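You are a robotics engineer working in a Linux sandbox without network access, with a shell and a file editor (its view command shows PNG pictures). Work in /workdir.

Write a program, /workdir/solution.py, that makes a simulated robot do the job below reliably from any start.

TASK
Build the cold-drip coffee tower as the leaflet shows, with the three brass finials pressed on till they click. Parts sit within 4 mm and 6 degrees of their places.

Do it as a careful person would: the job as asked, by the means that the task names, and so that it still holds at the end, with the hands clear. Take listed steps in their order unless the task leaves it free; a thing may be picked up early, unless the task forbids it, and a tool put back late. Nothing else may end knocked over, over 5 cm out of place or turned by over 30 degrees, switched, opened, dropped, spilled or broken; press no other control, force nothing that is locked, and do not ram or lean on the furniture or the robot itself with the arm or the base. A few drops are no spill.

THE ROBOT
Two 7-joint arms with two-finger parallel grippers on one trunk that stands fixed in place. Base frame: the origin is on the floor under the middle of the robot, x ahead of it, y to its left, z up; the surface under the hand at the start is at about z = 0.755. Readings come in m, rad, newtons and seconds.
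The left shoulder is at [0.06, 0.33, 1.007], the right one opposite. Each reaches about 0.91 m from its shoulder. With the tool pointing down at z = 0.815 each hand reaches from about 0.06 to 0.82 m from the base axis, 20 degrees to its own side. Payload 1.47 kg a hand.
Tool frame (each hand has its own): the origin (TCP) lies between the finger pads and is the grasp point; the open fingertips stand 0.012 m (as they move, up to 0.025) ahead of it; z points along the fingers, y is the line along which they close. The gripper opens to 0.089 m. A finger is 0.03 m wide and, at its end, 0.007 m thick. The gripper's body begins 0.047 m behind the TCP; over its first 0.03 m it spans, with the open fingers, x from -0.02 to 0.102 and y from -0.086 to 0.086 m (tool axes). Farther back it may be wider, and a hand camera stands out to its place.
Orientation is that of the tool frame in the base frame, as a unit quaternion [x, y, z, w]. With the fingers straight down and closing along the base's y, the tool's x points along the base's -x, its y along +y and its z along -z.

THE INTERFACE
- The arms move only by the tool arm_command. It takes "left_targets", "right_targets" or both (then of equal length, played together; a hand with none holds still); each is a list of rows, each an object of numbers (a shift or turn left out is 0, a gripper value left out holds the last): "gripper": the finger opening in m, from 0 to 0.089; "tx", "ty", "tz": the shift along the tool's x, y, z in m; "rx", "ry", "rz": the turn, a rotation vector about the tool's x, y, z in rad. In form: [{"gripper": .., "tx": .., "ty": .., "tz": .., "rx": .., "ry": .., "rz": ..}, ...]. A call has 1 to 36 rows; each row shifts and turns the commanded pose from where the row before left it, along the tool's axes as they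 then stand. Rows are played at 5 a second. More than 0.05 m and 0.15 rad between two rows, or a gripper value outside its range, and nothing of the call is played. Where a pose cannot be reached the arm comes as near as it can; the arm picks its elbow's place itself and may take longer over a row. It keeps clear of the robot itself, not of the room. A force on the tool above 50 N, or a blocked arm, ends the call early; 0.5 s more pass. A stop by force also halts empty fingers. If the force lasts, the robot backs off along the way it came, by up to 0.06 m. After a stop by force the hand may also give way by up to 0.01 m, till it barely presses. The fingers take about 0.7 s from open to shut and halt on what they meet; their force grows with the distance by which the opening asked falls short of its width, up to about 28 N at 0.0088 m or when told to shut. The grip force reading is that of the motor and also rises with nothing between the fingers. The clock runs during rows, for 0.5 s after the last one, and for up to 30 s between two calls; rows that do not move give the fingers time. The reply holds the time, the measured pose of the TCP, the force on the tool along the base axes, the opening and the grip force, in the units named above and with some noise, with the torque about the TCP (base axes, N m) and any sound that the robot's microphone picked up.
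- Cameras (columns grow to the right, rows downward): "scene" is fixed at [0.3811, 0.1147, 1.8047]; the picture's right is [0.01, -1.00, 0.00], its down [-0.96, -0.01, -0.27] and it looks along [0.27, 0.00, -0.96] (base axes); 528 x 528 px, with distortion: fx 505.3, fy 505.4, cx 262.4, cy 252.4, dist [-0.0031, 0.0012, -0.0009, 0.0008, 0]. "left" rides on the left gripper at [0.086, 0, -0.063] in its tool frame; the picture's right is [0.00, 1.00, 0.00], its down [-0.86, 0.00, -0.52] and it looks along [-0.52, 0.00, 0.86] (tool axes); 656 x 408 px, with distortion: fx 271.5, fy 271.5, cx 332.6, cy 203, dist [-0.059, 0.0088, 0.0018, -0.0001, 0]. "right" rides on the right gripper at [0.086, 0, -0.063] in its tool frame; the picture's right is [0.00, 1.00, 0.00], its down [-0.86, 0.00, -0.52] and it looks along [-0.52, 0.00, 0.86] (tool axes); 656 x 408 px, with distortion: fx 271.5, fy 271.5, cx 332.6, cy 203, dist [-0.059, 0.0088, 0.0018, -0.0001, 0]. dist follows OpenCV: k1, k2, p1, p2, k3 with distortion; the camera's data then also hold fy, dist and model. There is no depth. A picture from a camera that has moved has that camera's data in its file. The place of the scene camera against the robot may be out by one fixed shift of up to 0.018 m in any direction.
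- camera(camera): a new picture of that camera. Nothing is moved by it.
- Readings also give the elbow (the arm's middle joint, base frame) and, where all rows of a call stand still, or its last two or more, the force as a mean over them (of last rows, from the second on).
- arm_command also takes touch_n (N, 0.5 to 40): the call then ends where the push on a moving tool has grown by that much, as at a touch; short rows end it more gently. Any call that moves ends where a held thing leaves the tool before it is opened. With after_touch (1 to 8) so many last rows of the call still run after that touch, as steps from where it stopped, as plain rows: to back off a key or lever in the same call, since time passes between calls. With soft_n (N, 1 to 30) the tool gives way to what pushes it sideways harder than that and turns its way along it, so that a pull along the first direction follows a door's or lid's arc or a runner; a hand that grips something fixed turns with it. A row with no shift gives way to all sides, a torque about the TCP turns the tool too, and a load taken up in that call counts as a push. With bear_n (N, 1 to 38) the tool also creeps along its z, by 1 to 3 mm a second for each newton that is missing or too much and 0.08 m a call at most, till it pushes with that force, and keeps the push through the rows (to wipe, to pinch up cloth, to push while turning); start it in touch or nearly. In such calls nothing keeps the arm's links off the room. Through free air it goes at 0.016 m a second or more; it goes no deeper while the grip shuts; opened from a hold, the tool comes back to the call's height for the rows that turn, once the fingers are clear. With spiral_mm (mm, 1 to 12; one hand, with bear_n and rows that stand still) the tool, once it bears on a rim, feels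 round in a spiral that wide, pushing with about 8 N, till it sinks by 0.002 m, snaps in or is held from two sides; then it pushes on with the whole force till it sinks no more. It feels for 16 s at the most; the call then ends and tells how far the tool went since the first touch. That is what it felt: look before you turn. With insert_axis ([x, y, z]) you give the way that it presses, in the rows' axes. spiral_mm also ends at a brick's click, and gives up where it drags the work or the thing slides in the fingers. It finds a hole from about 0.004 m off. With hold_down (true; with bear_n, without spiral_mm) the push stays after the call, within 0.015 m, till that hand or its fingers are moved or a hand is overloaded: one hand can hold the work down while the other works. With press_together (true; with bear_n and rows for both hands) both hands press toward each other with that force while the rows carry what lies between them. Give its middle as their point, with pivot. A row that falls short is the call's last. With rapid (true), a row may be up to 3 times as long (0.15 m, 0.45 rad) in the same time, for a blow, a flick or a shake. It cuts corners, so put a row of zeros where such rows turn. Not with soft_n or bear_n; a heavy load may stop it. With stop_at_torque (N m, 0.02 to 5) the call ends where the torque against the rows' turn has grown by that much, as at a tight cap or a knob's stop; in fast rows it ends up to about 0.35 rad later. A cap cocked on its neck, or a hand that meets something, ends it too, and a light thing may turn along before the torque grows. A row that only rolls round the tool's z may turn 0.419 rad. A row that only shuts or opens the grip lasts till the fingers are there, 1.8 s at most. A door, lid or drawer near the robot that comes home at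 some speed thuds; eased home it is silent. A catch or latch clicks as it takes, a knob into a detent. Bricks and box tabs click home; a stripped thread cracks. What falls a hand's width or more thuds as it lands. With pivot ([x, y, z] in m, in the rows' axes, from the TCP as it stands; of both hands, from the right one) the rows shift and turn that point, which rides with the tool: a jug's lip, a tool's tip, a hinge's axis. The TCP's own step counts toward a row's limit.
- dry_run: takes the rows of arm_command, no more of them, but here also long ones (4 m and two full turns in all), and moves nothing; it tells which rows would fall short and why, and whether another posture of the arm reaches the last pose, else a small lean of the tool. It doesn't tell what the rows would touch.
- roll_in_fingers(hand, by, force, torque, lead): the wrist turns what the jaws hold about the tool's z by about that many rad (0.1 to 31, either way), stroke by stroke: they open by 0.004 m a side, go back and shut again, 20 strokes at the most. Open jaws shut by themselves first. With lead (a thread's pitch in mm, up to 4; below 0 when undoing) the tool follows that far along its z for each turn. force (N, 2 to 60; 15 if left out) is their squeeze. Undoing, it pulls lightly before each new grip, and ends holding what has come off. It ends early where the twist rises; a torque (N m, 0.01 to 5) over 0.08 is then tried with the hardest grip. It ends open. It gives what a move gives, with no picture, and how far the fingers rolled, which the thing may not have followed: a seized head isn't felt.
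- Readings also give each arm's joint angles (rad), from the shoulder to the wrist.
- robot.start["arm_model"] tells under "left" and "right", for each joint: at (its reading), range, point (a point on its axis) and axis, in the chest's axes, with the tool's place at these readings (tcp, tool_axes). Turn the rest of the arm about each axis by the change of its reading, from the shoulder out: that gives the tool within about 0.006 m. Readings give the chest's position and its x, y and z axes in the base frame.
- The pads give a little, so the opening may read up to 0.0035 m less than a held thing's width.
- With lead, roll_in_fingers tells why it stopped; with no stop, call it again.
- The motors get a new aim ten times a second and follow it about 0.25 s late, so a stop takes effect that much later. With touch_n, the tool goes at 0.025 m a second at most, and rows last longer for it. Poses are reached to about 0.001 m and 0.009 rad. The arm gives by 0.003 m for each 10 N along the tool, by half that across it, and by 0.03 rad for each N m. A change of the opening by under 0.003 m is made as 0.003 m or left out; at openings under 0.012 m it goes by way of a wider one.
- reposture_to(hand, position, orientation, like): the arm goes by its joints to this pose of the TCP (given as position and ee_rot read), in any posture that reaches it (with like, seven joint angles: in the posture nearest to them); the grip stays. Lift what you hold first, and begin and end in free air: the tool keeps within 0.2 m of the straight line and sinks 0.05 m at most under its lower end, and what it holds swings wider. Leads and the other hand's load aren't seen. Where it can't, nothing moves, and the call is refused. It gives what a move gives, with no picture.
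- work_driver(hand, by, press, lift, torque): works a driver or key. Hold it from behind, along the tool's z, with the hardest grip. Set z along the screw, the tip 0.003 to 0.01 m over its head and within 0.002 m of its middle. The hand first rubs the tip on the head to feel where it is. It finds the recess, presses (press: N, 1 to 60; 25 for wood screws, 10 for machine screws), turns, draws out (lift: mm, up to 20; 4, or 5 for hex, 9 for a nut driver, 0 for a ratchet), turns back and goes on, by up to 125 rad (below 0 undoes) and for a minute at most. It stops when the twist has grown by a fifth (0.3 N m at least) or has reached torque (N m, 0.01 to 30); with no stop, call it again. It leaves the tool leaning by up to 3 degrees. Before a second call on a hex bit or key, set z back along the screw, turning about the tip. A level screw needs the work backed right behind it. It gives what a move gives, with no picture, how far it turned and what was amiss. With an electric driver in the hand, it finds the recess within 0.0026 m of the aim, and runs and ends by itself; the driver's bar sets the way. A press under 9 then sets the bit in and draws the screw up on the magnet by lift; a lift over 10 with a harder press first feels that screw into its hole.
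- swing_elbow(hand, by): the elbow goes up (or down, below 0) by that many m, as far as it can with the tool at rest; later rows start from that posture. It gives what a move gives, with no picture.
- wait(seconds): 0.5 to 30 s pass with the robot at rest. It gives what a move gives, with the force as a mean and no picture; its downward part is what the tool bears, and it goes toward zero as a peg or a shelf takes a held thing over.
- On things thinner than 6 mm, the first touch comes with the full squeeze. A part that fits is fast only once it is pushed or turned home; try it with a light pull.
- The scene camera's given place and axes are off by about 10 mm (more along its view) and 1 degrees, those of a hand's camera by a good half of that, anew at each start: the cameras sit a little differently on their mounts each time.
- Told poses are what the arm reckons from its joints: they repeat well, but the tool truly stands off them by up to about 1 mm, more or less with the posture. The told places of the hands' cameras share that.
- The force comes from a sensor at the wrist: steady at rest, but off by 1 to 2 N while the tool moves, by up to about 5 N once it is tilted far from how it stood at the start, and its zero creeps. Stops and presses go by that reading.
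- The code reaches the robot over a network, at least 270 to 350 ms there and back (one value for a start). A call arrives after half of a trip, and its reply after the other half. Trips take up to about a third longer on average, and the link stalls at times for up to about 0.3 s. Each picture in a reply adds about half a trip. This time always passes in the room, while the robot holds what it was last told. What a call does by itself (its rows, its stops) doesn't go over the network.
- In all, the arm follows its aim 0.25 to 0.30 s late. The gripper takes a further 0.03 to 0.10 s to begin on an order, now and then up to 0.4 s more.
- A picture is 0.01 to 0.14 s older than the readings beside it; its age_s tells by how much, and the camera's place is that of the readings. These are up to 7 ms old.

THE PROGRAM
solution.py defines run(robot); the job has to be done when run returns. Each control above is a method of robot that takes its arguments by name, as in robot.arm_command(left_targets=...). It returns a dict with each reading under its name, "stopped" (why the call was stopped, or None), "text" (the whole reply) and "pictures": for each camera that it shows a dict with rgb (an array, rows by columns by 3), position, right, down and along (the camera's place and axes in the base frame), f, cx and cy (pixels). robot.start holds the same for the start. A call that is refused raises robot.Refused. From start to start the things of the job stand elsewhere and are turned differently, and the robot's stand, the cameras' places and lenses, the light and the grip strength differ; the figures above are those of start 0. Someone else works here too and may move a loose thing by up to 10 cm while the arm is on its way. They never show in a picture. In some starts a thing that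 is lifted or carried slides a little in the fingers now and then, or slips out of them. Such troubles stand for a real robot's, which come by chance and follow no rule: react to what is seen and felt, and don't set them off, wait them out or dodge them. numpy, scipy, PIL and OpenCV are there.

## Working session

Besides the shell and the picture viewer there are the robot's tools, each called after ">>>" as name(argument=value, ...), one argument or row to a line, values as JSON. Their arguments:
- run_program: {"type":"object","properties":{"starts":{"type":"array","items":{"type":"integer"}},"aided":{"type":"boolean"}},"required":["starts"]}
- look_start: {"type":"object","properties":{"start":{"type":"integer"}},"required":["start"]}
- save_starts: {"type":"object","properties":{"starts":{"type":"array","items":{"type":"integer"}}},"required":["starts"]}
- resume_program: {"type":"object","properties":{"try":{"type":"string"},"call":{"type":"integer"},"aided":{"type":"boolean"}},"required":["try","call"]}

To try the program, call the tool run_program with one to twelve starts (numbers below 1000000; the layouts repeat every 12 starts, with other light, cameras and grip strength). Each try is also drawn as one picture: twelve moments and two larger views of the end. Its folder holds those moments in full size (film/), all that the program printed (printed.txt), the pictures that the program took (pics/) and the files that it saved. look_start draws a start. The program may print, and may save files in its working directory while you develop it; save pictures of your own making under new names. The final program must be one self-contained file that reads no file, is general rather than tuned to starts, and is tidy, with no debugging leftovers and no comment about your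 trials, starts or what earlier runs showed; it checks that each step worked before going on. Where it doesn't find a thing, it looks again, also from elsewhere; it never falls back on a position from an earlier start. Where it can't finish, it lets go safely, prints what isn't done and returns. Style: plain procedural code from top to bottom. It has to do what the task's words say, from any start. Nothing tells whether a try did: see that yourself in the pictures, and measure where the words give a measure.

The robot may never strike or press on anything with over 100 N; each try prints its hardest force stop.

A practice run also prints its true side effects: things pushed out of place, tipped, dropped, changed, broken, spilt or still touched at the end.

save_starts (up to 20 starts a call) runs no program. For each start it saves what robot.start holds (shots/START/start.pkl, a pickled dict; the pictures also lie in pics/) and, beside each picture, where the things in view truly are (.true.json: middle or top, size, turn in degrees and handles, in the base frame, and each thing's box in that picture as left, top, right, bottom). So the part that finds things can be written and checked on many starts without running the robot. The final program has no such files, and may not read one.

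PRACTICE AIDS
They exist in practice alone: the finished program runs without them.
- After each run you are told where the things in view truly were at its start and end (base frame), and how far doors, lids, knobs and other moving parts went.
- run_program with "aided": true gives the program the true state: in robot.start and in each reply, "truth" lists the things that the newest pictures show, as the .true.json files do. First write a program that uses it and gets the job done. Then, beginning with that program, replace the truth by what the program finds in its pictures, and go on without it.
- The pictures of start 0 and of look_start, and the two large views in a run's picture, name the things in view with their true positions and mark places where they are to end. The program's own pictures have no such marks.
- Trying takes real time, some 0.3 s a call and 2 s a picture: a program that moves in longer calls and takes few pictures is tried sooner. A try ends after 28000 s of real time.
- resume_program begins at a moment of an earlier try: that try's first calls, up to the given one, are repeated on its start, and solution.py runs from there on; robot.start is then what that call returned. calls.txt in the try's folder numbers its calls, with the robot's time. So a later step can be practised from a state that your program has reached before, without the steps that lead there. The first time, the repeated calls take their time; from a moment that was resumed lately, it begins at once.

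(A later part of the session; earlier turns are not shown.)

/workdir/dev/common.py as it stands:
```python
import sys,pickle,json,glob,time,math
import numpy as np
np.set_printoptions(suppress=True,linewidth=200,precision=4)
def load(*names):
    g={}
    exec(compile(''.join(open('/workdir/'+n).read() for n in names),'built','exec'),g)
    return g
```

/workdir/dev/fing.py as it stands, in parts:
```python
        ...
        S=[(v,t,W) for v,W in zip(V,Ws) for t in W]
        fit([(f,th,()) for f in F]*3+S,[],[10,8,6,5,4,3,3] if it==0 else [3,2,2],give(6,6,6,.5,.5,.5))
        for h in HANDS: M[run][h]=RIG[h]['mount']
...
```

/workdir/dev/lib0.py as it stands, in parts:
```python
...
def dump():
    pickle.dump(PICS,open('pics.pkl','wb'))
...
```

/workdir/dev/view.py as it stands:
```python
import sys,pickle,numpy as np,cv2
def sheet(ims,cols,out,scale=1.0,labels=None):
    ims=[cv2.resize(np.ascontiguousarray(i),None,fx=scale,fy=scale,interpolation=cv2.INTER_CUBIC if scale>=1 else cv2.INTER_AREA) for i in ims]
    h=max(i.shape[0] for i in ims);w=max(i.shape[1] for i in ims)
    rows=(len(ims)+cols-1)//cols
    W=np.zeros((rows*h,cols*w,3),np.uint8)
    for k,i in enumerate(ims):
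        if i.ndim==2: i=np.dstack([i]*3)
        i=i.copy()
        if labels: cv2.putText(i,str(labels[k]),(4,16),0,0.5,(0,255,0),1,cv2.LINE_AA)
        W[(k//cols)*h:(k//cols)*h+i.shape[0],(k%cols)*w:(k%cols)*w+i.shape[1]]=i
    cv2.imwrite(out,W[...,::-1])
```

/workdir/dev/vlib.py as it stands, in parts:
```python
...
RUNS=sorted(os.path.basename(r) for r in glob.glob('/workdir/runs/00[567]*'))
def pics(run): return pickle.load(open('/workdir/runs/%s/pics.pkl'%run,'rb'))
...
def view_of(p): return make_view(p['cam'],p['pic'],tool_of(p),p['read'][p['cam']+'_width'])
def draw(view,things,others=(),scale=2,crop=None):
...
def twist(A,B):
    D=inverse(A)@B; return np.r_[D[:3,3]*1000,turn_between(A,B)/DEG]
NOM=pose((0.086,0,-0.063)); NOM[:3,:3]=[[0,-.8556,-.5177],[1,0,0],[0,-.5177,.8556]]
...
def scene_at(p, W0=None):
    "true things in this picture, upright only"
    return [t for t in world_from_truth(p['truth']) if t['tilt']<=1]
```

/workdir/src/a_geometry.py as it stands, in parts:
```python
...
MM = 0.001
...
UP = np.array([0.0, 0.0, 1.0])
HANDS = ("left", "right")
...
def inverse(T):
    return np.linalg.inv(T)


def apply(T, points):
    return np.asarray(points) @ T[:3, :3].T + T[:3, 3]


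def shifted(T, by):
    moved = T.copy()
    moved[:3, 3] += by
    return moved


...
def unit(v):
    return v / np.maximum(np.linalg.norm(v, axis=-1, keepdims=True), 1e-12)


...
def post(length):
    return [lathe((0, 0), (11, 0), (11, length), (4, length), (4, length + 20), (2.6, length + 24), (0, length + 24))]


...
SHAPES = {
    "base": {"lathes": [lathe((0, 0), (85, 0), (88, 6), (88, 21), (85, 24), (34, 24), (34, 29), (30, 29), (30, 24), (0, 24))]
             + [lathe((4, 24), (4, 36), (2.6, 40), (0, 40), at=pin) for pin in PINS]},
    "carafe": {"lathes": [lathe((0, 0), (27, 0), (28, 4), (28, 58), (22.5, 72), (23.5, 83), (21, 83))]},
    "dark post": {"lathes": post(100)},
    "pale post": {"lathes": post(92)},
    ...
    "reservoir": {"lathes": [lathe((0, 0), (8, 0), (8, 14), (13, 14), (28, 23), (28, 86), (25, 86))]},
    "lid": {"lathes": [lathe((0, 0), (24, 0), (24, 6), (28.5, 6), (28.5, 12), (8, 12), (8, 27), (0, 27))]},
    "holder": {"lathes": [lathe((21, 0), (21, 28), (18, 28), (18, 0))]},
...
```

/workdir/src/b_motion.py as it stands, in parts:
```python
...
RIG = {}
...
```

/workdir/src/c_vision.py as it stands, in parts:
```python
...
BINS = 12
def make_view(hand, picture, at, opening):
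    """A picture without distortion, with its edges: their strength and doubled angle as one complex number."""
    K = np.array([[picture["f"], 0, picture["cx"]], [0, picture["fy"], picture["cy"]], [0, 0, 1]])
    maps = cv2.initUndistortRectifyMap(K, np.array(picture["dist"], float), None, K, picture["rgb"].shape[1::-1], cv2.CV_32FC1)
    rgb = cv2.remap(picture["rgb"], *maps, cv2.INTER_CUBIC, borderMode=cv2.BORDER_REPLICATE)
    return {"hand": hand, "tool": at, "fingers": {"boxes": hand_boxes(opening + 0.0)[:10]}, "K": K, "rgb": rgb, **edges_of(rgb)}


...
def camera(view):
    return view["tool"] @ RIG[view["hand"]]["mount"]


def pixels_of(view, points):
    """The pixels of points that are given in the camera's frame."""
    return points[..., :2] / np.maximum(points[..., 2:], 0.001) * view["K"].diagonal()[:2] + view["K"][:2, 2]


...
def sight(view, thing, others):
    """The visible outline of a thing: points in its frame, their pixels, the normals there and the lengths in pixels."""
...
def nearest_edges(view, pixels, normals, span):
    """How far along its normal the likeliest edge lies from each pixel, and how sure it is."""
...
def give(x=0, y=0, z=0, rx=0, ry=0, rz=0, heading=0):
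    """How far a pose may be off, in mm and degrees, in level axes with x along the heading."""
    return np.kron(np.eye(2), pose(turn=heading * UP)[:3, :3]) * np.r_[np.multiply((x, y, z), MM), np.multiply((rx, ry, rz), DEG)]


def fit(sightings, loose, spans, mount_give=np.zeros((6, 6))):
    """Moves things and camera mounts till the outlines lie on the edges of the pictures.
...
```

View /workdir/v/a.png

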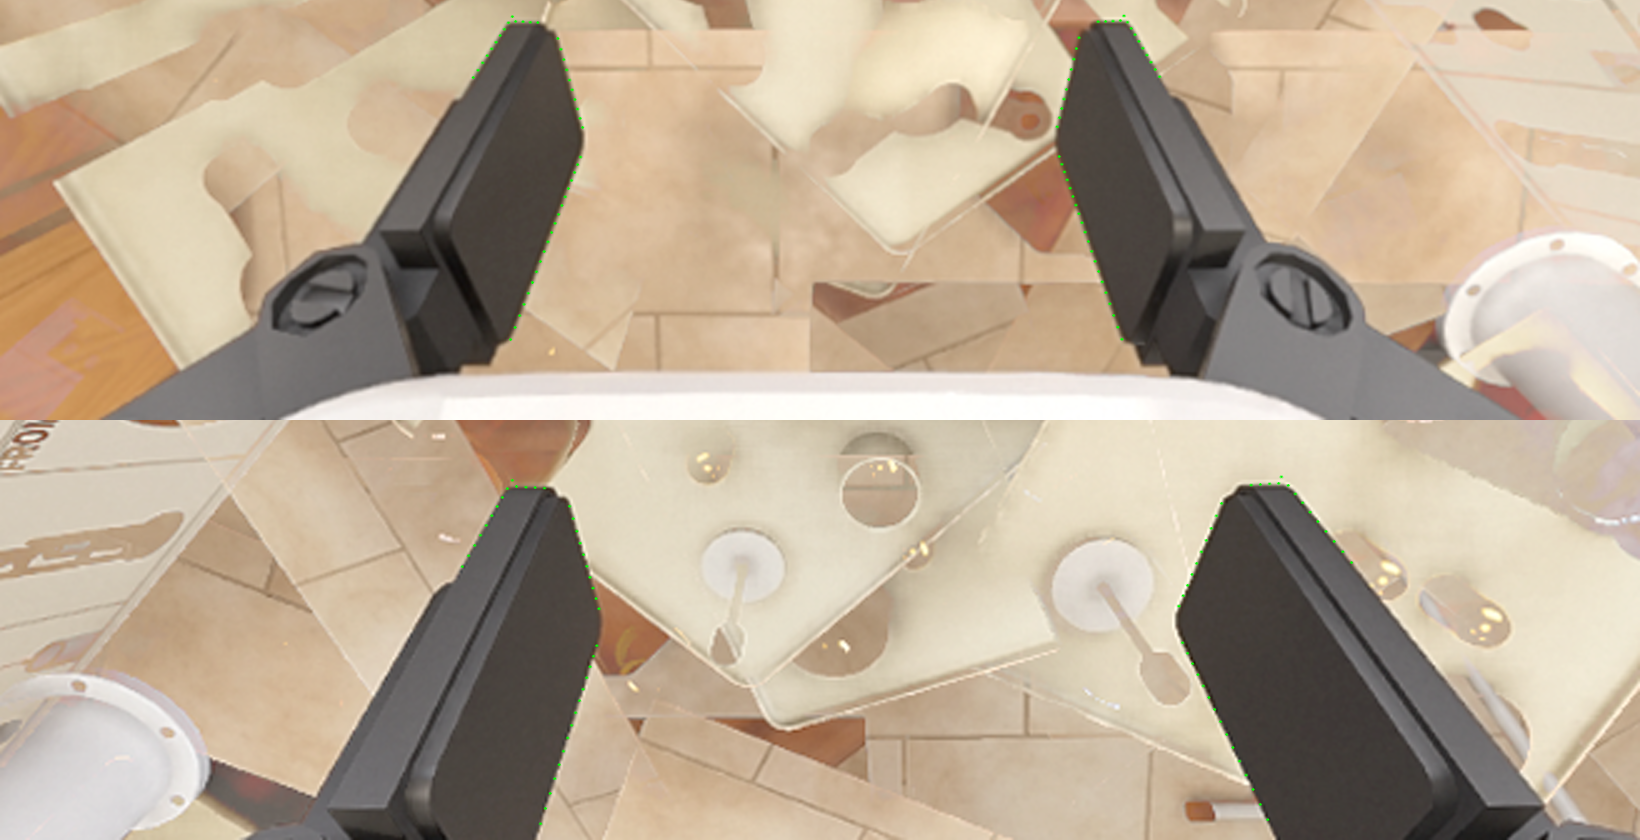

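```bash
cd /workdir && cat >> src/c_vision.py <<'E'


def echoes(view, thing, others, shifts):
    """For each shift of a thing, the length of its outline that lies on edges of the picture; and its whole length."""
    points, _, normals, lengths = sight(view, thing, others)
    eye, every = camera(view), slice(None, None, max(1, len(points) * len(shifts) // 40000 if len(points) > 100 else 1))
    seen = apply(inverse(eye) @ thing["pose"], points[every]) + (shifts @ eye[:3, :3])[:, None]
    column, row = np.moveaxis(np.rint(pixels_of(view, seen.astype(np.float32))).astype(int), -1, 0)
    height, width = view["faint"].shape
    bins = np.rint(np.arctan2(normals[every, 1], normals[every, 0]) * BINS / math.pi).astype(int) % BINS
    share = view["echoes"][bins, row.clip(0, height - 1), column.clip(0, width - 1)] @ lengths[every]
    return share / max(255 * lengths[every].sum(), 1e-9) * lengths.sum(), lengths.sum()


def grid(step, *reaches):
    """Shifts along x, y and z within the reaches; in mm."""
    axes = [np.arange(-int(reach / step), int(reach / step) + 1) * step * MM for reach in reaches]
    return np.stack(np.meshgrid(*axes), axis=-1).reshape(-1, 3)
E
cat > dev/fing2.py <<'E'
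from vlib import *
M=pickle.load(open('dev/mounts.pkl','rb'))
L=np.array([[(15.5,51.5,-2),(15.5,51.4,9)],[(15.5,50.3,10.),(15.5,47,9.8)],[(11,44.5,10.9),(-11,44.5,10.9)],[(-14.9,44.5,6),(-14.9,44.5,-22)]],float)
NN=[10,4,10,20]
def wires(L):
    pts=[];tan=[]
    for s in (1,-1):
        for (a,b),n in zip(L*(1,s,1)*MM,NN):
            pts+=list(np.linspace(a,b,n)); tan+=[(b-a)/n]*n
    return np.array(pts),np.array(tan)
D=[]
th={'pose':np.eye(4),'wires':wires(L)}
for run in RUNS[1:]:
    P=pics(run)
    sel=[p for p in P if p['cam']!='scene' and (p['tag'][:4] in('park','surv'))]
    for h in HANDS:
        q=[p for p in sel if p['cam']==h]
        v=make_view(h,dict(q[0]['pic'],rgb=np.max([p['pic']['rgb'] for p in q],axis=0)),np.eye(4),0.089)
        for hh in HANDS: RIG[hh]={'mount':NOM.copy()}
        t=time.time()
        sh=grid(1,18,18,20); e,l=echoes(v,th,(),sh); b=e.argmax()
        RIG[h]['mount']=shifted(NOM,-sh[b])
        fit([(v,th,())]*3,[],[5,4,3,3,2,2],give(6,6,6,.5,.5,.5))
        pts,px,n,ll=sight(v,th,()); m,s=nearest_edges(v,px,n,3)
        print(run,h,'%.2f'%(e[b]/l),twist(NOM,RIG[h]['mount']).round(2),twist(M[run][h],RIG[h]['mount']).round(2),'rms %.2f'%m.std(),len(m),'%.1fs'%(time.time()-t))
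        M[run][h]=RIG[h]['mount']
pickle.dump(M,open('dev/mounts_f.pkl','wb'))
E
python dev/fing2.py
```

```text
006_start0 left 0.95 [ 0.12 -1.5  -1.22  0.1   0.18  0.27] [-0.07  0.29  0.17  0.23  0.04  0.02] rms 0.18 85 0.4s
006_start0 right 0.88 [-7.32  0.96  3.72 -0.17  0.71 -0.35] [ 0.85 -0.26  0.5  -0.   -0.4   0.1 ] rms 0.16 84 0.2s
006_start1 left 0.92 [-3.07 -1.7   1.53  0.41  0.7   0.2 ] [ 0.86  0.36  1.04  0.13 -0.23  0.04] rms 0.22 81 0.2s
006_start1 right 0.91 [-5.03  6.62  0.45  0.02 -0.24 -0.09] [ 0.08 -0.76  0.68 -0.34 -0.07 -0.06] rms 0.09 88 0.2s
006_start4 left 0.79 [ 6.01 -6.61  3.63 -0.34  0.15 -0.11] [-0.55 -0.12  0.17  0.02  0.22 -0.08] rms 0.17 76 0.2s
006_start4 right 0.92 [-2.08 -2.46 -8.78 -0.56 -0.07  0.35] [ 0.11 -0.31  0.54 -0.07 -0.06  0.02] rms 0.15 88 0.2s
006_start5 left 0.92 [  2.34   3.8  -13.77  -0.01   0.07   0.08] [-0.33 -0.22  0.33 -0.04  0.15 -0.01] rms 0.10 88 0.2s
006_start5 right 0.84 [-8.63  0.96  9.73 -0.59  0.03  0.13] [ 0.15 -0.26  0.29 -0.1  -0.12 -0.08] rms 0.18 80 0.2s
007_start10 left 0.93 [  2.23  -4.36 -13.71   0.03   0.58  -0.05] [ 0.08 -0.27  0.09 -0.1  -0.06 -0.06] rms 0.11 88 0.4s
007_start10 right 0.88 [-2.2  -2.02  3.   -0.07 -0.14  0.12] [ 0.07 -0.26  0.12 -0.18  0.1   0.21] rms 0.11 82 0.2s
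007_start11 left 0.76 [ 0.64 -4.98 10.15 -0.26  0.33 -0.08] [ 0.06 -0.17  0.44 -0.03 -0.06 -0.04] rms 0.17 72 0.2s
007_start11 right 0.89 [-3.83 -2.08  5.44  0.08 -0.15 -0.11] [-0.04 -0.57  0.72 -0.27 -0.02 -0.04] rms 0.11 78 0.2s
007_start14 left 0.93 [-4.52 -3.24 -5.53 -0.11  0.58 -0.09] [-0.22 -0.18  0.4  -0.09  0.15  0.1 ] rms 0.14 88 0.2s
007_start14 right 0.82 [-1.99 -2.03 10.08  0.2  -0.42  0.22] [-0.27 -0.37  0.39 -0.19  0.1  -0.07] rms 0.13 74 0.2s
007_start15 left 0.93 [-4.56 -0.12  3.63  0.1  -0.03  0.33] [ 0.5   0.89  1.98 -0.09  0.11 -0.  ] rms 0.12 82 0.2s
007_start15 right 0.88 [-4.22  3.48  3.23  0.13  0.06 -0.43] [ 0.22 -0.13  0.4   0.02 -0.15 -0.06] rms 0.19 87 0.2s
007_start16 left 0.93 [-0.55 -1.91 -4.01  0.14  0.09  0.09] [-0.37 -0.52  0.52 -0.27  0.18 -0.  ] rms 0.09 87 0.3s
007_start16 right 0.67 [-3.05 -4.33 16.82  0.41 -0.21 -0.26] [ 4.11  0.61  5.55  0.19 -0.84 -0.05] rms 0.18 65 0.2s
007_start22 left 0.88 [-4.41 -2.79  0.01  0.3   0.09  0.19] [-0.42 -1.25  1.2  -0.7   0.14 -0.09] rms 0.13 82 0.2s
007_start22 right 0.92 [  1.84   7.35 -10.93   0.4   -0.1    0.09] [ 0.13 -0.04  0.15 -0.04  0.03  0.19] rms 0.16 88 0.2s
007_start25 left 0.90 [-0.63  3.29  3.98  0.09  0.03 -0.04] [-0.19  0.4   0.02  0.34  0.03 -0.14] rms 0.19 86 0.2s
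007_start25 right 0.88 [ 3.5   2.66  9.5   0.27  0.14 -0.43] [ 0.46  0.16  0.18  0.2  -0.28 -0.06] rms 0.18 80 0.2s
007_start3 left 0.93 [ 0.49  6.49 -9.32  0.03  0.41 -0.53] [ 0.63 -0.57  0.35 -0.3  -0.2   0.18] rms 0.19 88 0.2s
007_start3 right 0.78 [-1.81 -9.89  3.19 -0.09 -0.06  0.31] [-0.15  0.36 -0.06  0.23 -0.04 -0.18] rms 0.20 72 0.2s
007_start6 left 0.88 [-2.73 -1.97  4.55 -0.05  0.02 -0.56] [-0.19 -0.29  0.62 -0.15  0.09 -0.01] rms 0.10 80 0.2s
007_start6 right 0.89 [ 4.23  0.04  6.45 -0.07  0.41  0.24] [ 0.71  0.    0.26  0.05 -0.28  0.18] rms 0.12 81 0.2s
007_start7 left 0.95 [ 7.35 -1.64 -3.67 -0.03  0.31  0.02] [-0.46 -0.73  0.59 -0.41  0.18 -0.09] rms 0.11 88 0.2s
007_start7 right 0.94 [-1.15  0.58 -2.29  0.06 -0.62 -0.1 ] [-0.52 -0.52  0.48 -0.22  0.2  -0.1 ] rms 0.10 88 0.2s
007_start8 left 0.92 [-8.53  3.67 -1.18 -0.13  0.4   0.15] [ 1.48  1.01  1.53  0.11 -0.27  0.1 ] rms 0.14 88 0.2s
007_start8 right 0.84 [-8.62  4.08  2.9   0.52  0.23  0.29] [ 0.06  0.26 -0.04  0.26 -0.05 -0.03] rms 0.19 87 0.2s
007_start9 left 0.87 [-1.74 -3.06  7.27 -0.2  -0.08  0.06] [-0.16 -0.37  0.32 -0.15  0.02 -0.14] rms 0.15 76 0.2s
007_start9 right 0.95 [-5.26 -0.28 -7.01 -0.12  0.03  0.11] [ 0.24 -0.17  0.31 -0.02 -0.11  0.01] rms 0.11 88 0.2s
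```

```bash
cd /workdir && sed -i 's#dev/mounts.pkl#dev/mounts_f.pkl#' dev/fing.py && sed -i "s#^L=np.array.*#L=np.array([[(15.5,51.5,-2),(15.5,51.4,9)],[(15.5,50.3,10.),(15.5,47,9.8)],[(11,44.5,10.9),(-11,44.5,10.9)],[(-14.9,44.5,6),(-14.9,44.5,-22)]],float)#; s#\[10,8,6,5,4,3,3\] if#[5,4,3,3,2] if#; s#pickle.dump(M,open('dev/mounts_f.pkl'#pickle.dump(M,open('dev/mounts.pkl'#" dev/fing.py && python dev/fing.py 2>&1 | tail -26; python dev/hough.py "dark post,finial,nozzle,lid" 4; cp v/a.png v/b.png;  python dev/hough.py "base,bracket,carafe,pale post" 4
```

```text
 sd [0.2 0.2 0.2 0.2 0.2 0.2 0.2 0.2 0.2 0.2 0.3 0.3 0.4 0.4 0.3 0.3 0.3 0.3 0.3 0.3 0.3 0.3 0.3 0.3 0.2 0.2 0.2 0.2 0.2 0.2 0.2 0.2 0.2 0.2 0.2 0.2 0.2 0.2 0.2 0.2 0.2 0.1 0.2 0.2] 
 asym [-0.  -0.1 -0.  -0.  -0.  -0.  -0.   0.   0.1  0.1  0.   0.1  0.1  0.1  0.  -0.  -0.   0.1  0.1  0.   0.1  0.1  0.   0.1  0.  -0.  -0.  -0.   0.  -0.  -0.  -0.   0.   0.   0.  -0.   0.1  0.   0.
  0.1  0.2  0.1  0.   0.1]
[[[15.5, 51.61, -2.0], [15.5, 51.55, 9.0]], [[15.5, 50.3, 9.88], [15.5, 47.0, 9.68]], [[11.0, 44.5, 10.63], [-11.0, 44.5, 10.56]], [[-14.69, 44.5, 6.0], [-14.79, 44.5, -22.0]]]
006_start0 [array([ 0.18, -1.94, -1.46, -0.16,  0.14,  0.24]), array([-8.18,  1.  ,  3.33, -0.19,  1.1 , -0.46])]
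006_start1 [array([-3.53, -1.82,  0.91,  0.34,  0.88,  0.16]), array([-5.12,  7.21, -0.21,  0.33, -0.17, -0.03])]
006_start4 [array([ 6.53, -6.66,  3.39, -0.4 , -0.06, -0.03]), array([-2.19, -2.32, -9.36, -0.53, -0.02,  0.33])]
006_start5 [array([  2.67,   3.87, -14.17,   0.  ,  -0.08,   0.08]), array([-8.76,  1.07,  9.37, -0.52,  0.14,  0.22])]
007_start10 [array([  2.14,  -4.29, -13.9 ,   0.08,   0.64,   0.02]), array([-2.22, -1.93,  2.78,  0.07, -0.24, -0.07])]
007_start11 [array([ 0.55, -4.96,  9.69, -0.26,  0.4 , -0.04]), array([-3.79, -1.67,  4.72,  0.32, -0.13, -0.07])]
007_start14 [array([-4.33, -3.2 , -5.99, -0.05,  0.43, -0.19]), array([-1.72, -1.83,  9.62,  0.35, -0.51,  0.3 ])]
007_start15 [array([-4.34,  0.44,  2.75,  0.43, -0.2 ,  0.24]), array([-4.45,  3.45,  2.8 ,  0.09,  0.22, -0.38])]
007_start16 [array([-0.2 , -1.53, -4.59,  0.38, -0.08,  0.08]), array([-3.06, -4.23, 16.53,  0.49, -0.28, -0.39])]
007_start22 [array([-4.01, -1.67, -1.1 ,  0.97, -0.05,  0.28]), array([  1.74,   7.25, -11.21,   0.41,  -0.14,  -0.09])]
007_start25 [array([-0.44,  2.74,  3.89, -0.28,  0.  ,  0.1 ]), array([ 3.07,  2.34,  9.25,  0.04,  0.41, -0.36])]
007_start3 [array([-0.14,  6.91, -9.74,  0.3 ,  0.61, -0.72]), array([ -1.65, -10.42,   3.15,  -0.35,  -0.03,   0.49])]
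007_start6 [array([-2.56, -1.79,  3.91,  0.08, -0.07, -0.55]), array([ 3.54, -0.11,  6.14, -0.15,  0.68,  0.06])]
007_start7 [array([ 7.8 , -1.04, -4.29,  0.36,  0.13,  0.1 ]), array([-0.64,  0.94, -2.83,  0.25, -0.82, -0.  ])]
007_start8 [array([-8.69,  3.91, -1.74,  0.06,  0.41,  0.02]), array([-8.69,  3.68,  2.86,  0.24,  0.29,  0.32])]
007_start9 [array([-1.6 , -2.85,  6.88, -0.08, -0.09,  0.2 ]), array([-5.51, -0.28, -7.39, -0.14,  0.14,  0.09])]
3 [-0.  -0.1 -0.1 -0.1 -0.1 -0.1 -0.1 -0.1 -0.1  0.1  0.2  0.  -0.1 -0.1  0.1  0.1  0.1  0.1  0.1  0.   0.1  0.1  0.1  0.1  0.   0.   0.   0.   0.1  0.   0.   0.   0.1  0.1  0.   0.   0.   0.   0.1
  0.1  0.1  0.1  0.   0. ] 
 sd [0.2 0.2 0.2 0.2 0.2 0.2 0.2 0.2 0.2 0.2 0.3 0.3 0.4 0.4 0.3 0.3 0.3 0.3 0.3 0.3 0.3 0.3 0.3 0.3 0.2 0.2 0.2 0.2 0.2 0.2 0.2 0.2 0.2 0.2 0.2 0.2 0.2 0.2 0.2 0.2 0.2 0.1 0.2 0.2] 
 asym [-0.  -0.1 -0.  -0.   0.  -0.  -0.   0.   0.1  0.1  0.   0.1  0.1  0.1 -0.  -0.  -0.   0.1  0.   0.1  0.1  0.1  0.   0.1  0.  -0.  -0.  -0.1  0.  -0.  -0.  -0.   0.   0.  -0.  -0.   0.   0.   0.1
  0.1  0.2  0.1  0.   0.1]
[[[15.5, 51.64, -2.0], [15.5, 51.58, 9.0]], [[15.5, 50.3, 9.87], [15.5, 47.0, 9.67]], [[11.0, 44.5, 10.57], [-11.0, 44.5, 10.52]], [[-14.66, 44.5, 6.0], [-14.75, 44.5, -22.0]]]
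```

View /workdir/v/b.png

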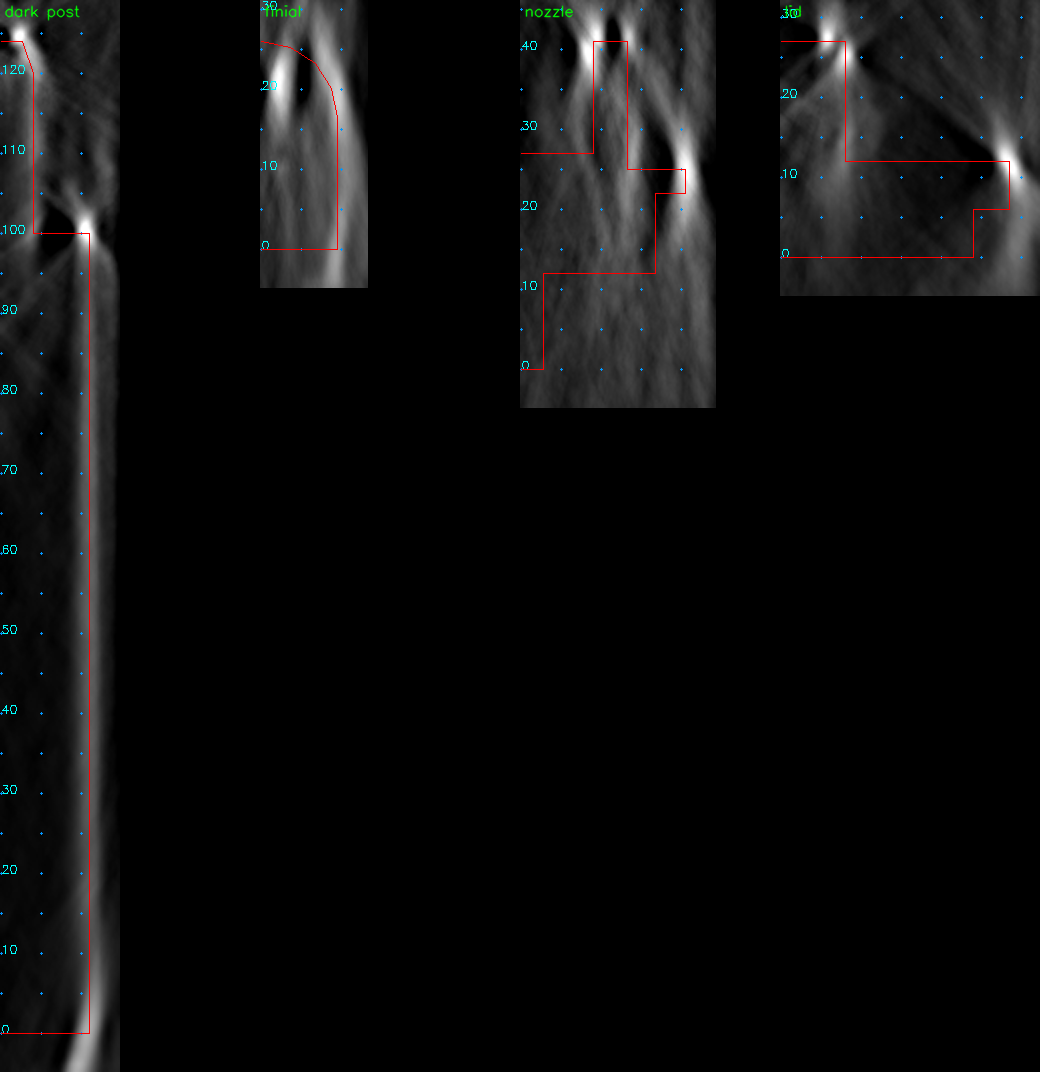

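View /workdir/v/a.png

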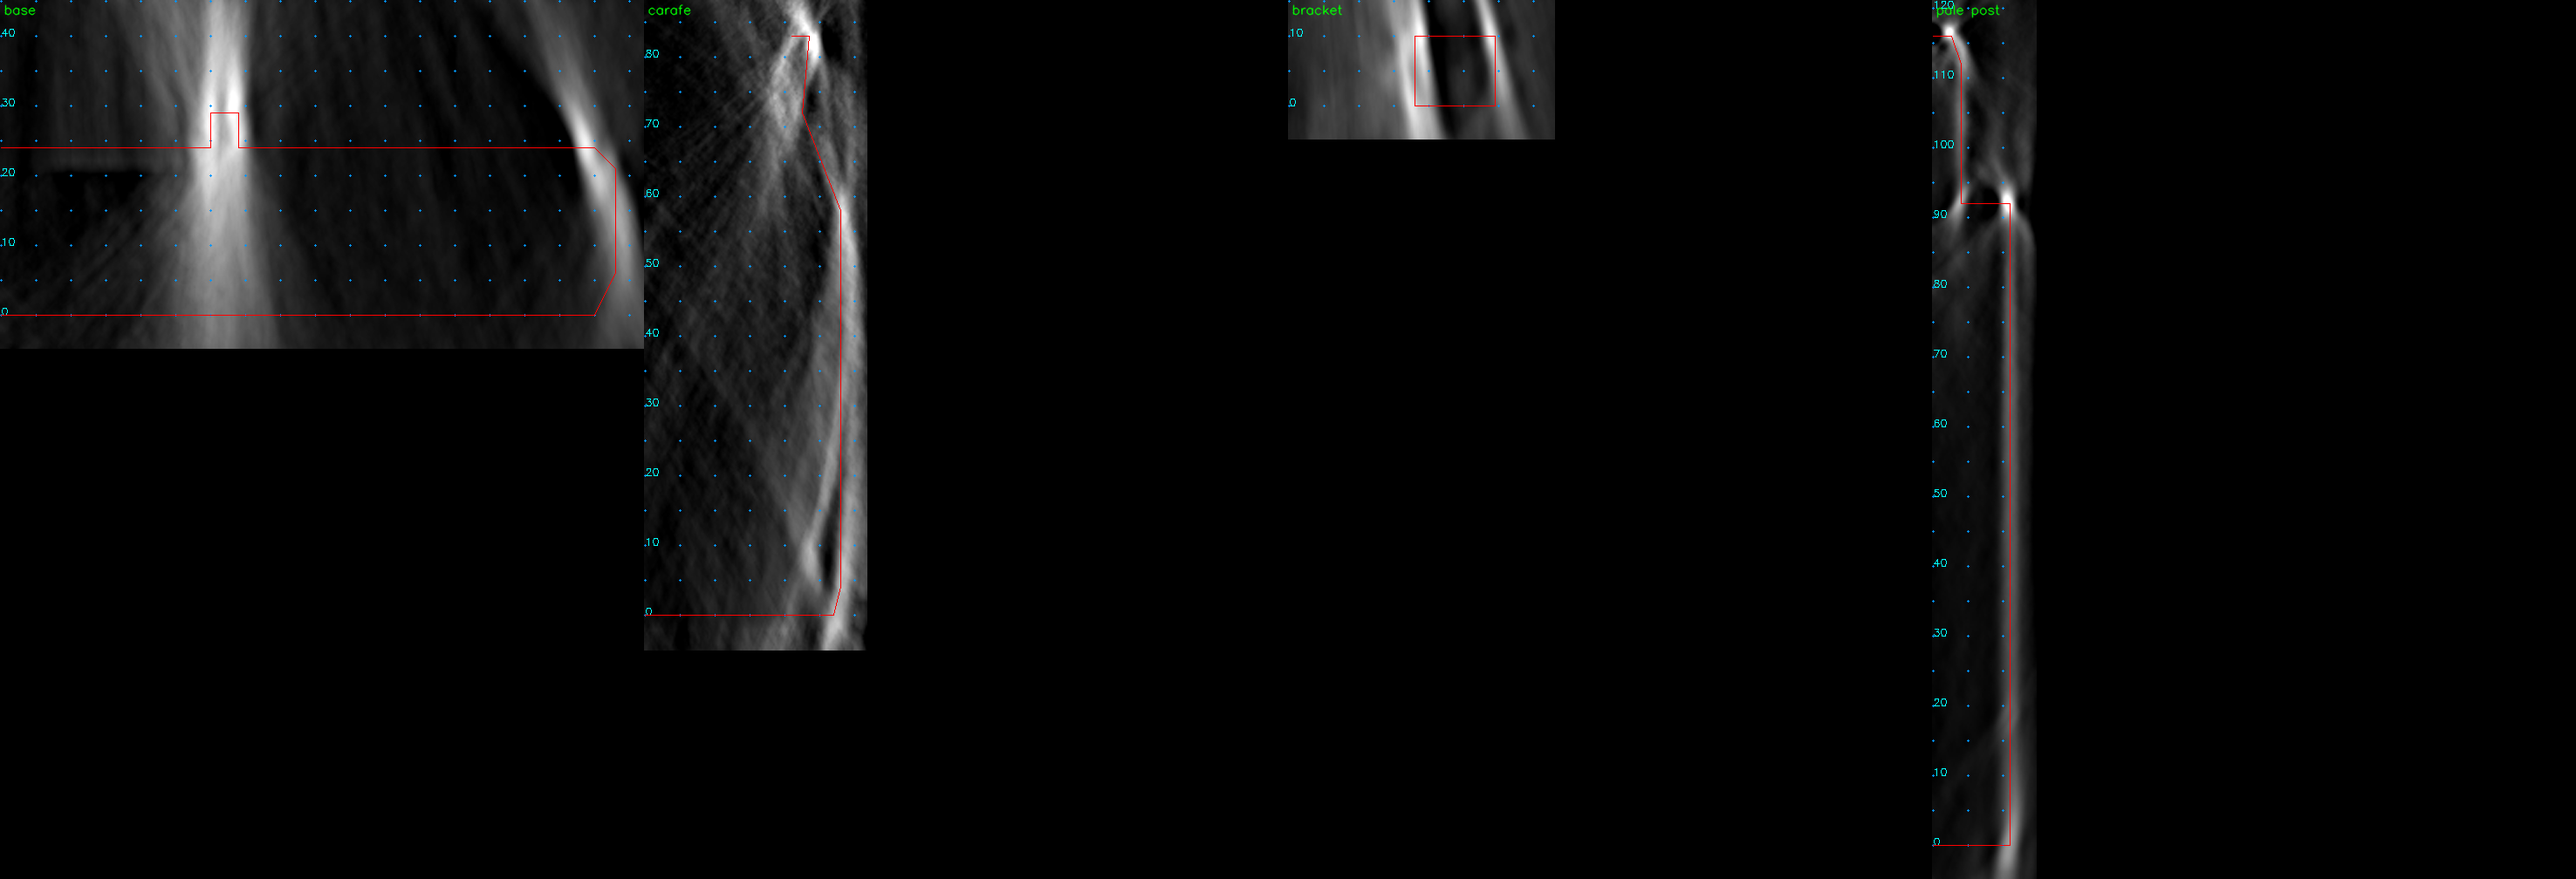

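```bash
cd /workdir && python - <<'E'
s=open('/workdir/src/a_geometry.py').read()
s=s.replace('(85, 0), (88, 6), (88, 21), (85, 24)','(85, 0), (88, 6), (88, 18), (84, 24)')
s=s.replace('(11, 0), (11, length), (4, length)','(11, 0), (11, length - 2), (10.5, length), (4, length)')
s=s.replace('(8, 12), (8, 27), (0, 27)','(8, 12), (8, 25), (6, 27), (0, 27)')
open('/workdir/src/a_geometry.py','w').write(s)
E
cat > dev/prof.py <<'E'
from vlib import *
M=pickle.load(open('dev/mounts.pkl','rb'))
acc={}
for run in RUNS[1::2]+['007_start10','007_start3']:
    P=pics(run)
    for h in HANDS: RIG[h]={'mount':M[run][h]}
    for p in P:
        if p['cam']=='scene' or not(p['tag'][:4] in('park','surv') or p['tag'].split()[-1] in ('above','down','after')): continue
        W=scene_at(p); v=view_of(p); eye=camera(v)
        for t in W:
            k=t['kind']; S=SHAPES[k]
            if np.linalg.norm(eye[:3,3]-t['pose'][:3,3])>0.33 or len(sight(v,t,W)[0])<60: continue
            fit([(v,t,W)],[(t,give(.5,.5,.15,0,0,.5))],[3,2])
            pts,px,n,ln=sight(v,t,W)
            if len(pts)<10: continue
            m,s=nearest_edges(v,px,n,2.5)
            T=inverse(eye)@t['pose']; u=lambda x:(pixels_of(v,apply(T,x))*n).sum(1)
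            w=s*np.minimum(ln,3)/(1+(m/1.)**2)**2
            for li,(c,pr) in enumerate(S['lathes'][:4]):
                q=pts-c; rz=np.c_[np.hypot(q[:,0],q[:,1]),q[:,2]]; out=unit(q*(1,1,0))
                dr=(u(pts+out*1e-4)-u(pts))*10; dz=(u(pts+UP*1e-4)-u(pts))*10
                J=np.zeros((len(pts),2*len(pr))); done=np.zeros(len(pts),bool)
                for j,(a,b) in enumerate(zip(pr,pr[1:])):
                    sh=((rz-a)@(b-a))/((b-a)@(b-a)); on=~done&(np.linalg.norm(a+sh[:,None]*(b-a)-rz,axis=1)<1e-6)&(sh>-1e-6)&(sh<1+1e-6)
                    J[on,2*j:2*j+4]=np.c_[dr*(1-sh),dz*(1-sh),dr*sh,dz*sh][on]; done|=on
                A=acc.setdefault((k,min(li,1)),[0,0,pr,0,0]); A[0]=A[0]+J.T*w@J; A[1]=A[1]+J.T@(w*m)
                on=np.abs(J).reshape(len(pts),-1,2).sum(2)>0; A[3]=A[3]+(on*(w)[:,None]).sum(0); A[4]=A[4]+(on*np.minimum(ln,3)[:,None]).sum(0)
for k,(H,g,pr,a,b) in acc.items():
    H=H/300+np.eye(len(H))/1.5**2; d=np.linalg.solve(H,g/300).reshape(-1,2); sd=np.sqrt(np.diag(np.linalg.inv(H))).reshape(-1,2)
    print(k,' | '.join('(%g,%g) %+.2f±%.1f %+.2f±%.1f q%.2f'%(*(p*1000).round(1),x[0],s[0],x[1],s[1],aa/bb) for p,x,s,aa,bb in zip(pr,d,sd,a,b) if s.min()<1))
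E
python dev/prof.py
cat > dev/v3.py <<'E'
from vlib import *
M=pickle.load(open('dev/mounts.pkl','rb'))
run='007_start9'; P=pics(run)
for h in HANDS: RIG[h]={'mount':M[run][h]}
ims=[]
for p in P:
    if p['tag'] in('2 above','1 above','survey2','2 down'):
        v=view_of(p); W=scene_at(p); b=[t for t in W if t['kind']=='base']
        if b: 
            fit([(v,b[0],W)],[(b[0],give(.5,.5,.15,0,0,.5))],[3,2])
            ims.append(draw(v,b,W,3,640))
sheet(ims[:4],2,'v/a.png')
E
python dev/v3.py
```

```text
('dark post', 0) (11,0) -0.15±0.2 -0.25±0.6 q0.56 | (11,98) -0.04±0.1 +0.19±1.2 q0.53 | (10.5,100) +0.04±0.1 +0.05±0.2 q0.46 | (4,100) -0.04±0.2 -0.02±0.5 q0.47 | (4,120) -0.01±0.2 +0.15±1.0 q0.46 | (2.6,124) -0.05±0.2 +0.11±0.4 q0.41
('base', 0) (85,0) -0.01±0.9 -0.05±1.2 q0.34 | (88,6) +0.12±0.4 -0.12±1.2 q0.54 | (88,18) -0.19±0.3 +0.08±0.9 q0.50 | (84,24) -0.03±0.1 +0.02±0.3 q0.59 | (34,24) -0.35±0.6 -0.06±1.0 q0.28 | (34,29) -0.42±0.3 -0.05±0.8 q0.36 | (30,29) +0.06±0.3 +0.05±0.6 q0.59 | (30,24) +0.23±0.5 -0.01±1.3 q0.43
('base', 1) (4,24) +0.02±0.9 +0.00±1.5 q0.47 | (4,36) -0.06±0.7 -0.02±1.4 q0.42 | (2.6,40) +0.03±0.6 -0.13±1.1 q0.41
('carafe', 0) (27,0) -0.03±0.6 +0.04±1.3 q0.60 | (28,4) -0.02±0.2 -0.07±1.3 q0.52 | (28,58) -0.07±0.2 +0.16±1.0 q0.49 | (22.5,72) -0.05±0.4 +0.01±1.1 q0.39 | (23.5,83) +0.07±0.1 -0.05±0.3 q0.39 | (21,83) +0.02±0.1 -0.05±0.4 q0.30
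('filter', 0) (22,0) -0.12±0.4 +0.02±1.0 q0.51 | (22,3) +0.01±0.2 +0.24±0.6 q0.55 | (2,3) -0.07±0.5 +0.12±1.4 q0.62 | (2,54) -0.08±0.8 -0.00±1.5 q0.63 | (6.3,54) -0.10±0.3 +0.16±1.2 q0.67 | (6.3,66) +0.08±0.2 -0.30±0.8 q0.59
('finial', 0) (9.5,0) -0.06±0.3 -0.15±1.1 q0.58 | (9.5,16.5) -0.02±0.3 +0.09±1.4 q0.56 | (8.8,20.1) +0.01±0.5 +0.07±1.2 q0.58
('chamber', 0) (25,12) +0.02±0.7 -0.05±1.3 q0.59 | (26,15) -0.09±0.2 -0.25±1.1 q0.56 | (26,68) -0.01±0.1 +0.08±0.2 q0.49 | (23,68) -0.05±0.1 -0.23±0.3 q0.33
('nozzle', 0) (16.7,12) -0.07±0.8 +0.02±1.1 q0.20 | (20.5,22) -0.06±0.3 +0.03±0.6 q0.47 | (20.5,25) -0.01±0.2 +0.01±0.4 q0.49 | (13.2,25) +0.03±0.3 -0.05±0.7 q0.43 | (13.2,41) +0.09±0.2 +0.08±0.4 q0.37 | (9,41) +0.05±0.2 +0.02±0.5 q0.39 | (9,27) -0.09±0.7 -0.06±1.3 q0.15
('reservoir', 0) (8,14) -0.07±0.7 +0.01±1.5 q0.34 | (28,23) +0.00±0.1 +0.04±0.3 q0.43 | (28,86) -0.00±0.1 +0.07±0.2 q0.46 | (25,86) -0.05±0.1 -0.15±0.2 q0.34
('lid', 0) (28.5,6) +0.00±0.2 +0.12±0.5 q0.39 | (28.5,12) +0.01±0.1 -0.10±0.2 q0.49 | (8,12) -0.12±0.3 -0.07±0.6 q0.40 | (8,25) +0.02±0.3 -0.02±0.7 q0.48
('bracket', 0) (29.5,0) -0.31±0.4 +0.09±0.8 q0.39 | (29.5,10) -0.17±0.1 -0.02±0.3 q0.27 | (18,10) +0.08±0.2 -0.11±0.5 q0.26
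('bracket', 1) (12.5,0) -0.10±0.3 +0.10±0.6 q0.40 | (12.5,10) -0.07±0.1 -0.08±0.3 q0.28 | (4.7,10) -0.07±0.2 -0.09±0.4 q0.23
('pale post', 0) (11,0) -0.10±0.1 -0.15±0.5 q0.62 | (11,90) -0.02±0.1 +0.40±0.9 q0.60 | (10.5,92) +0.07±0.1 +0.04±0.2 q0.42 | (4,92) -0.06±0.1 -0.01±0.3 q0.53 | (4,112) -0.01±0.1 +0.25±0.8 q0.48 | (2.6,116) -0.05±0.1 +0.09±0.2 q0.38
```

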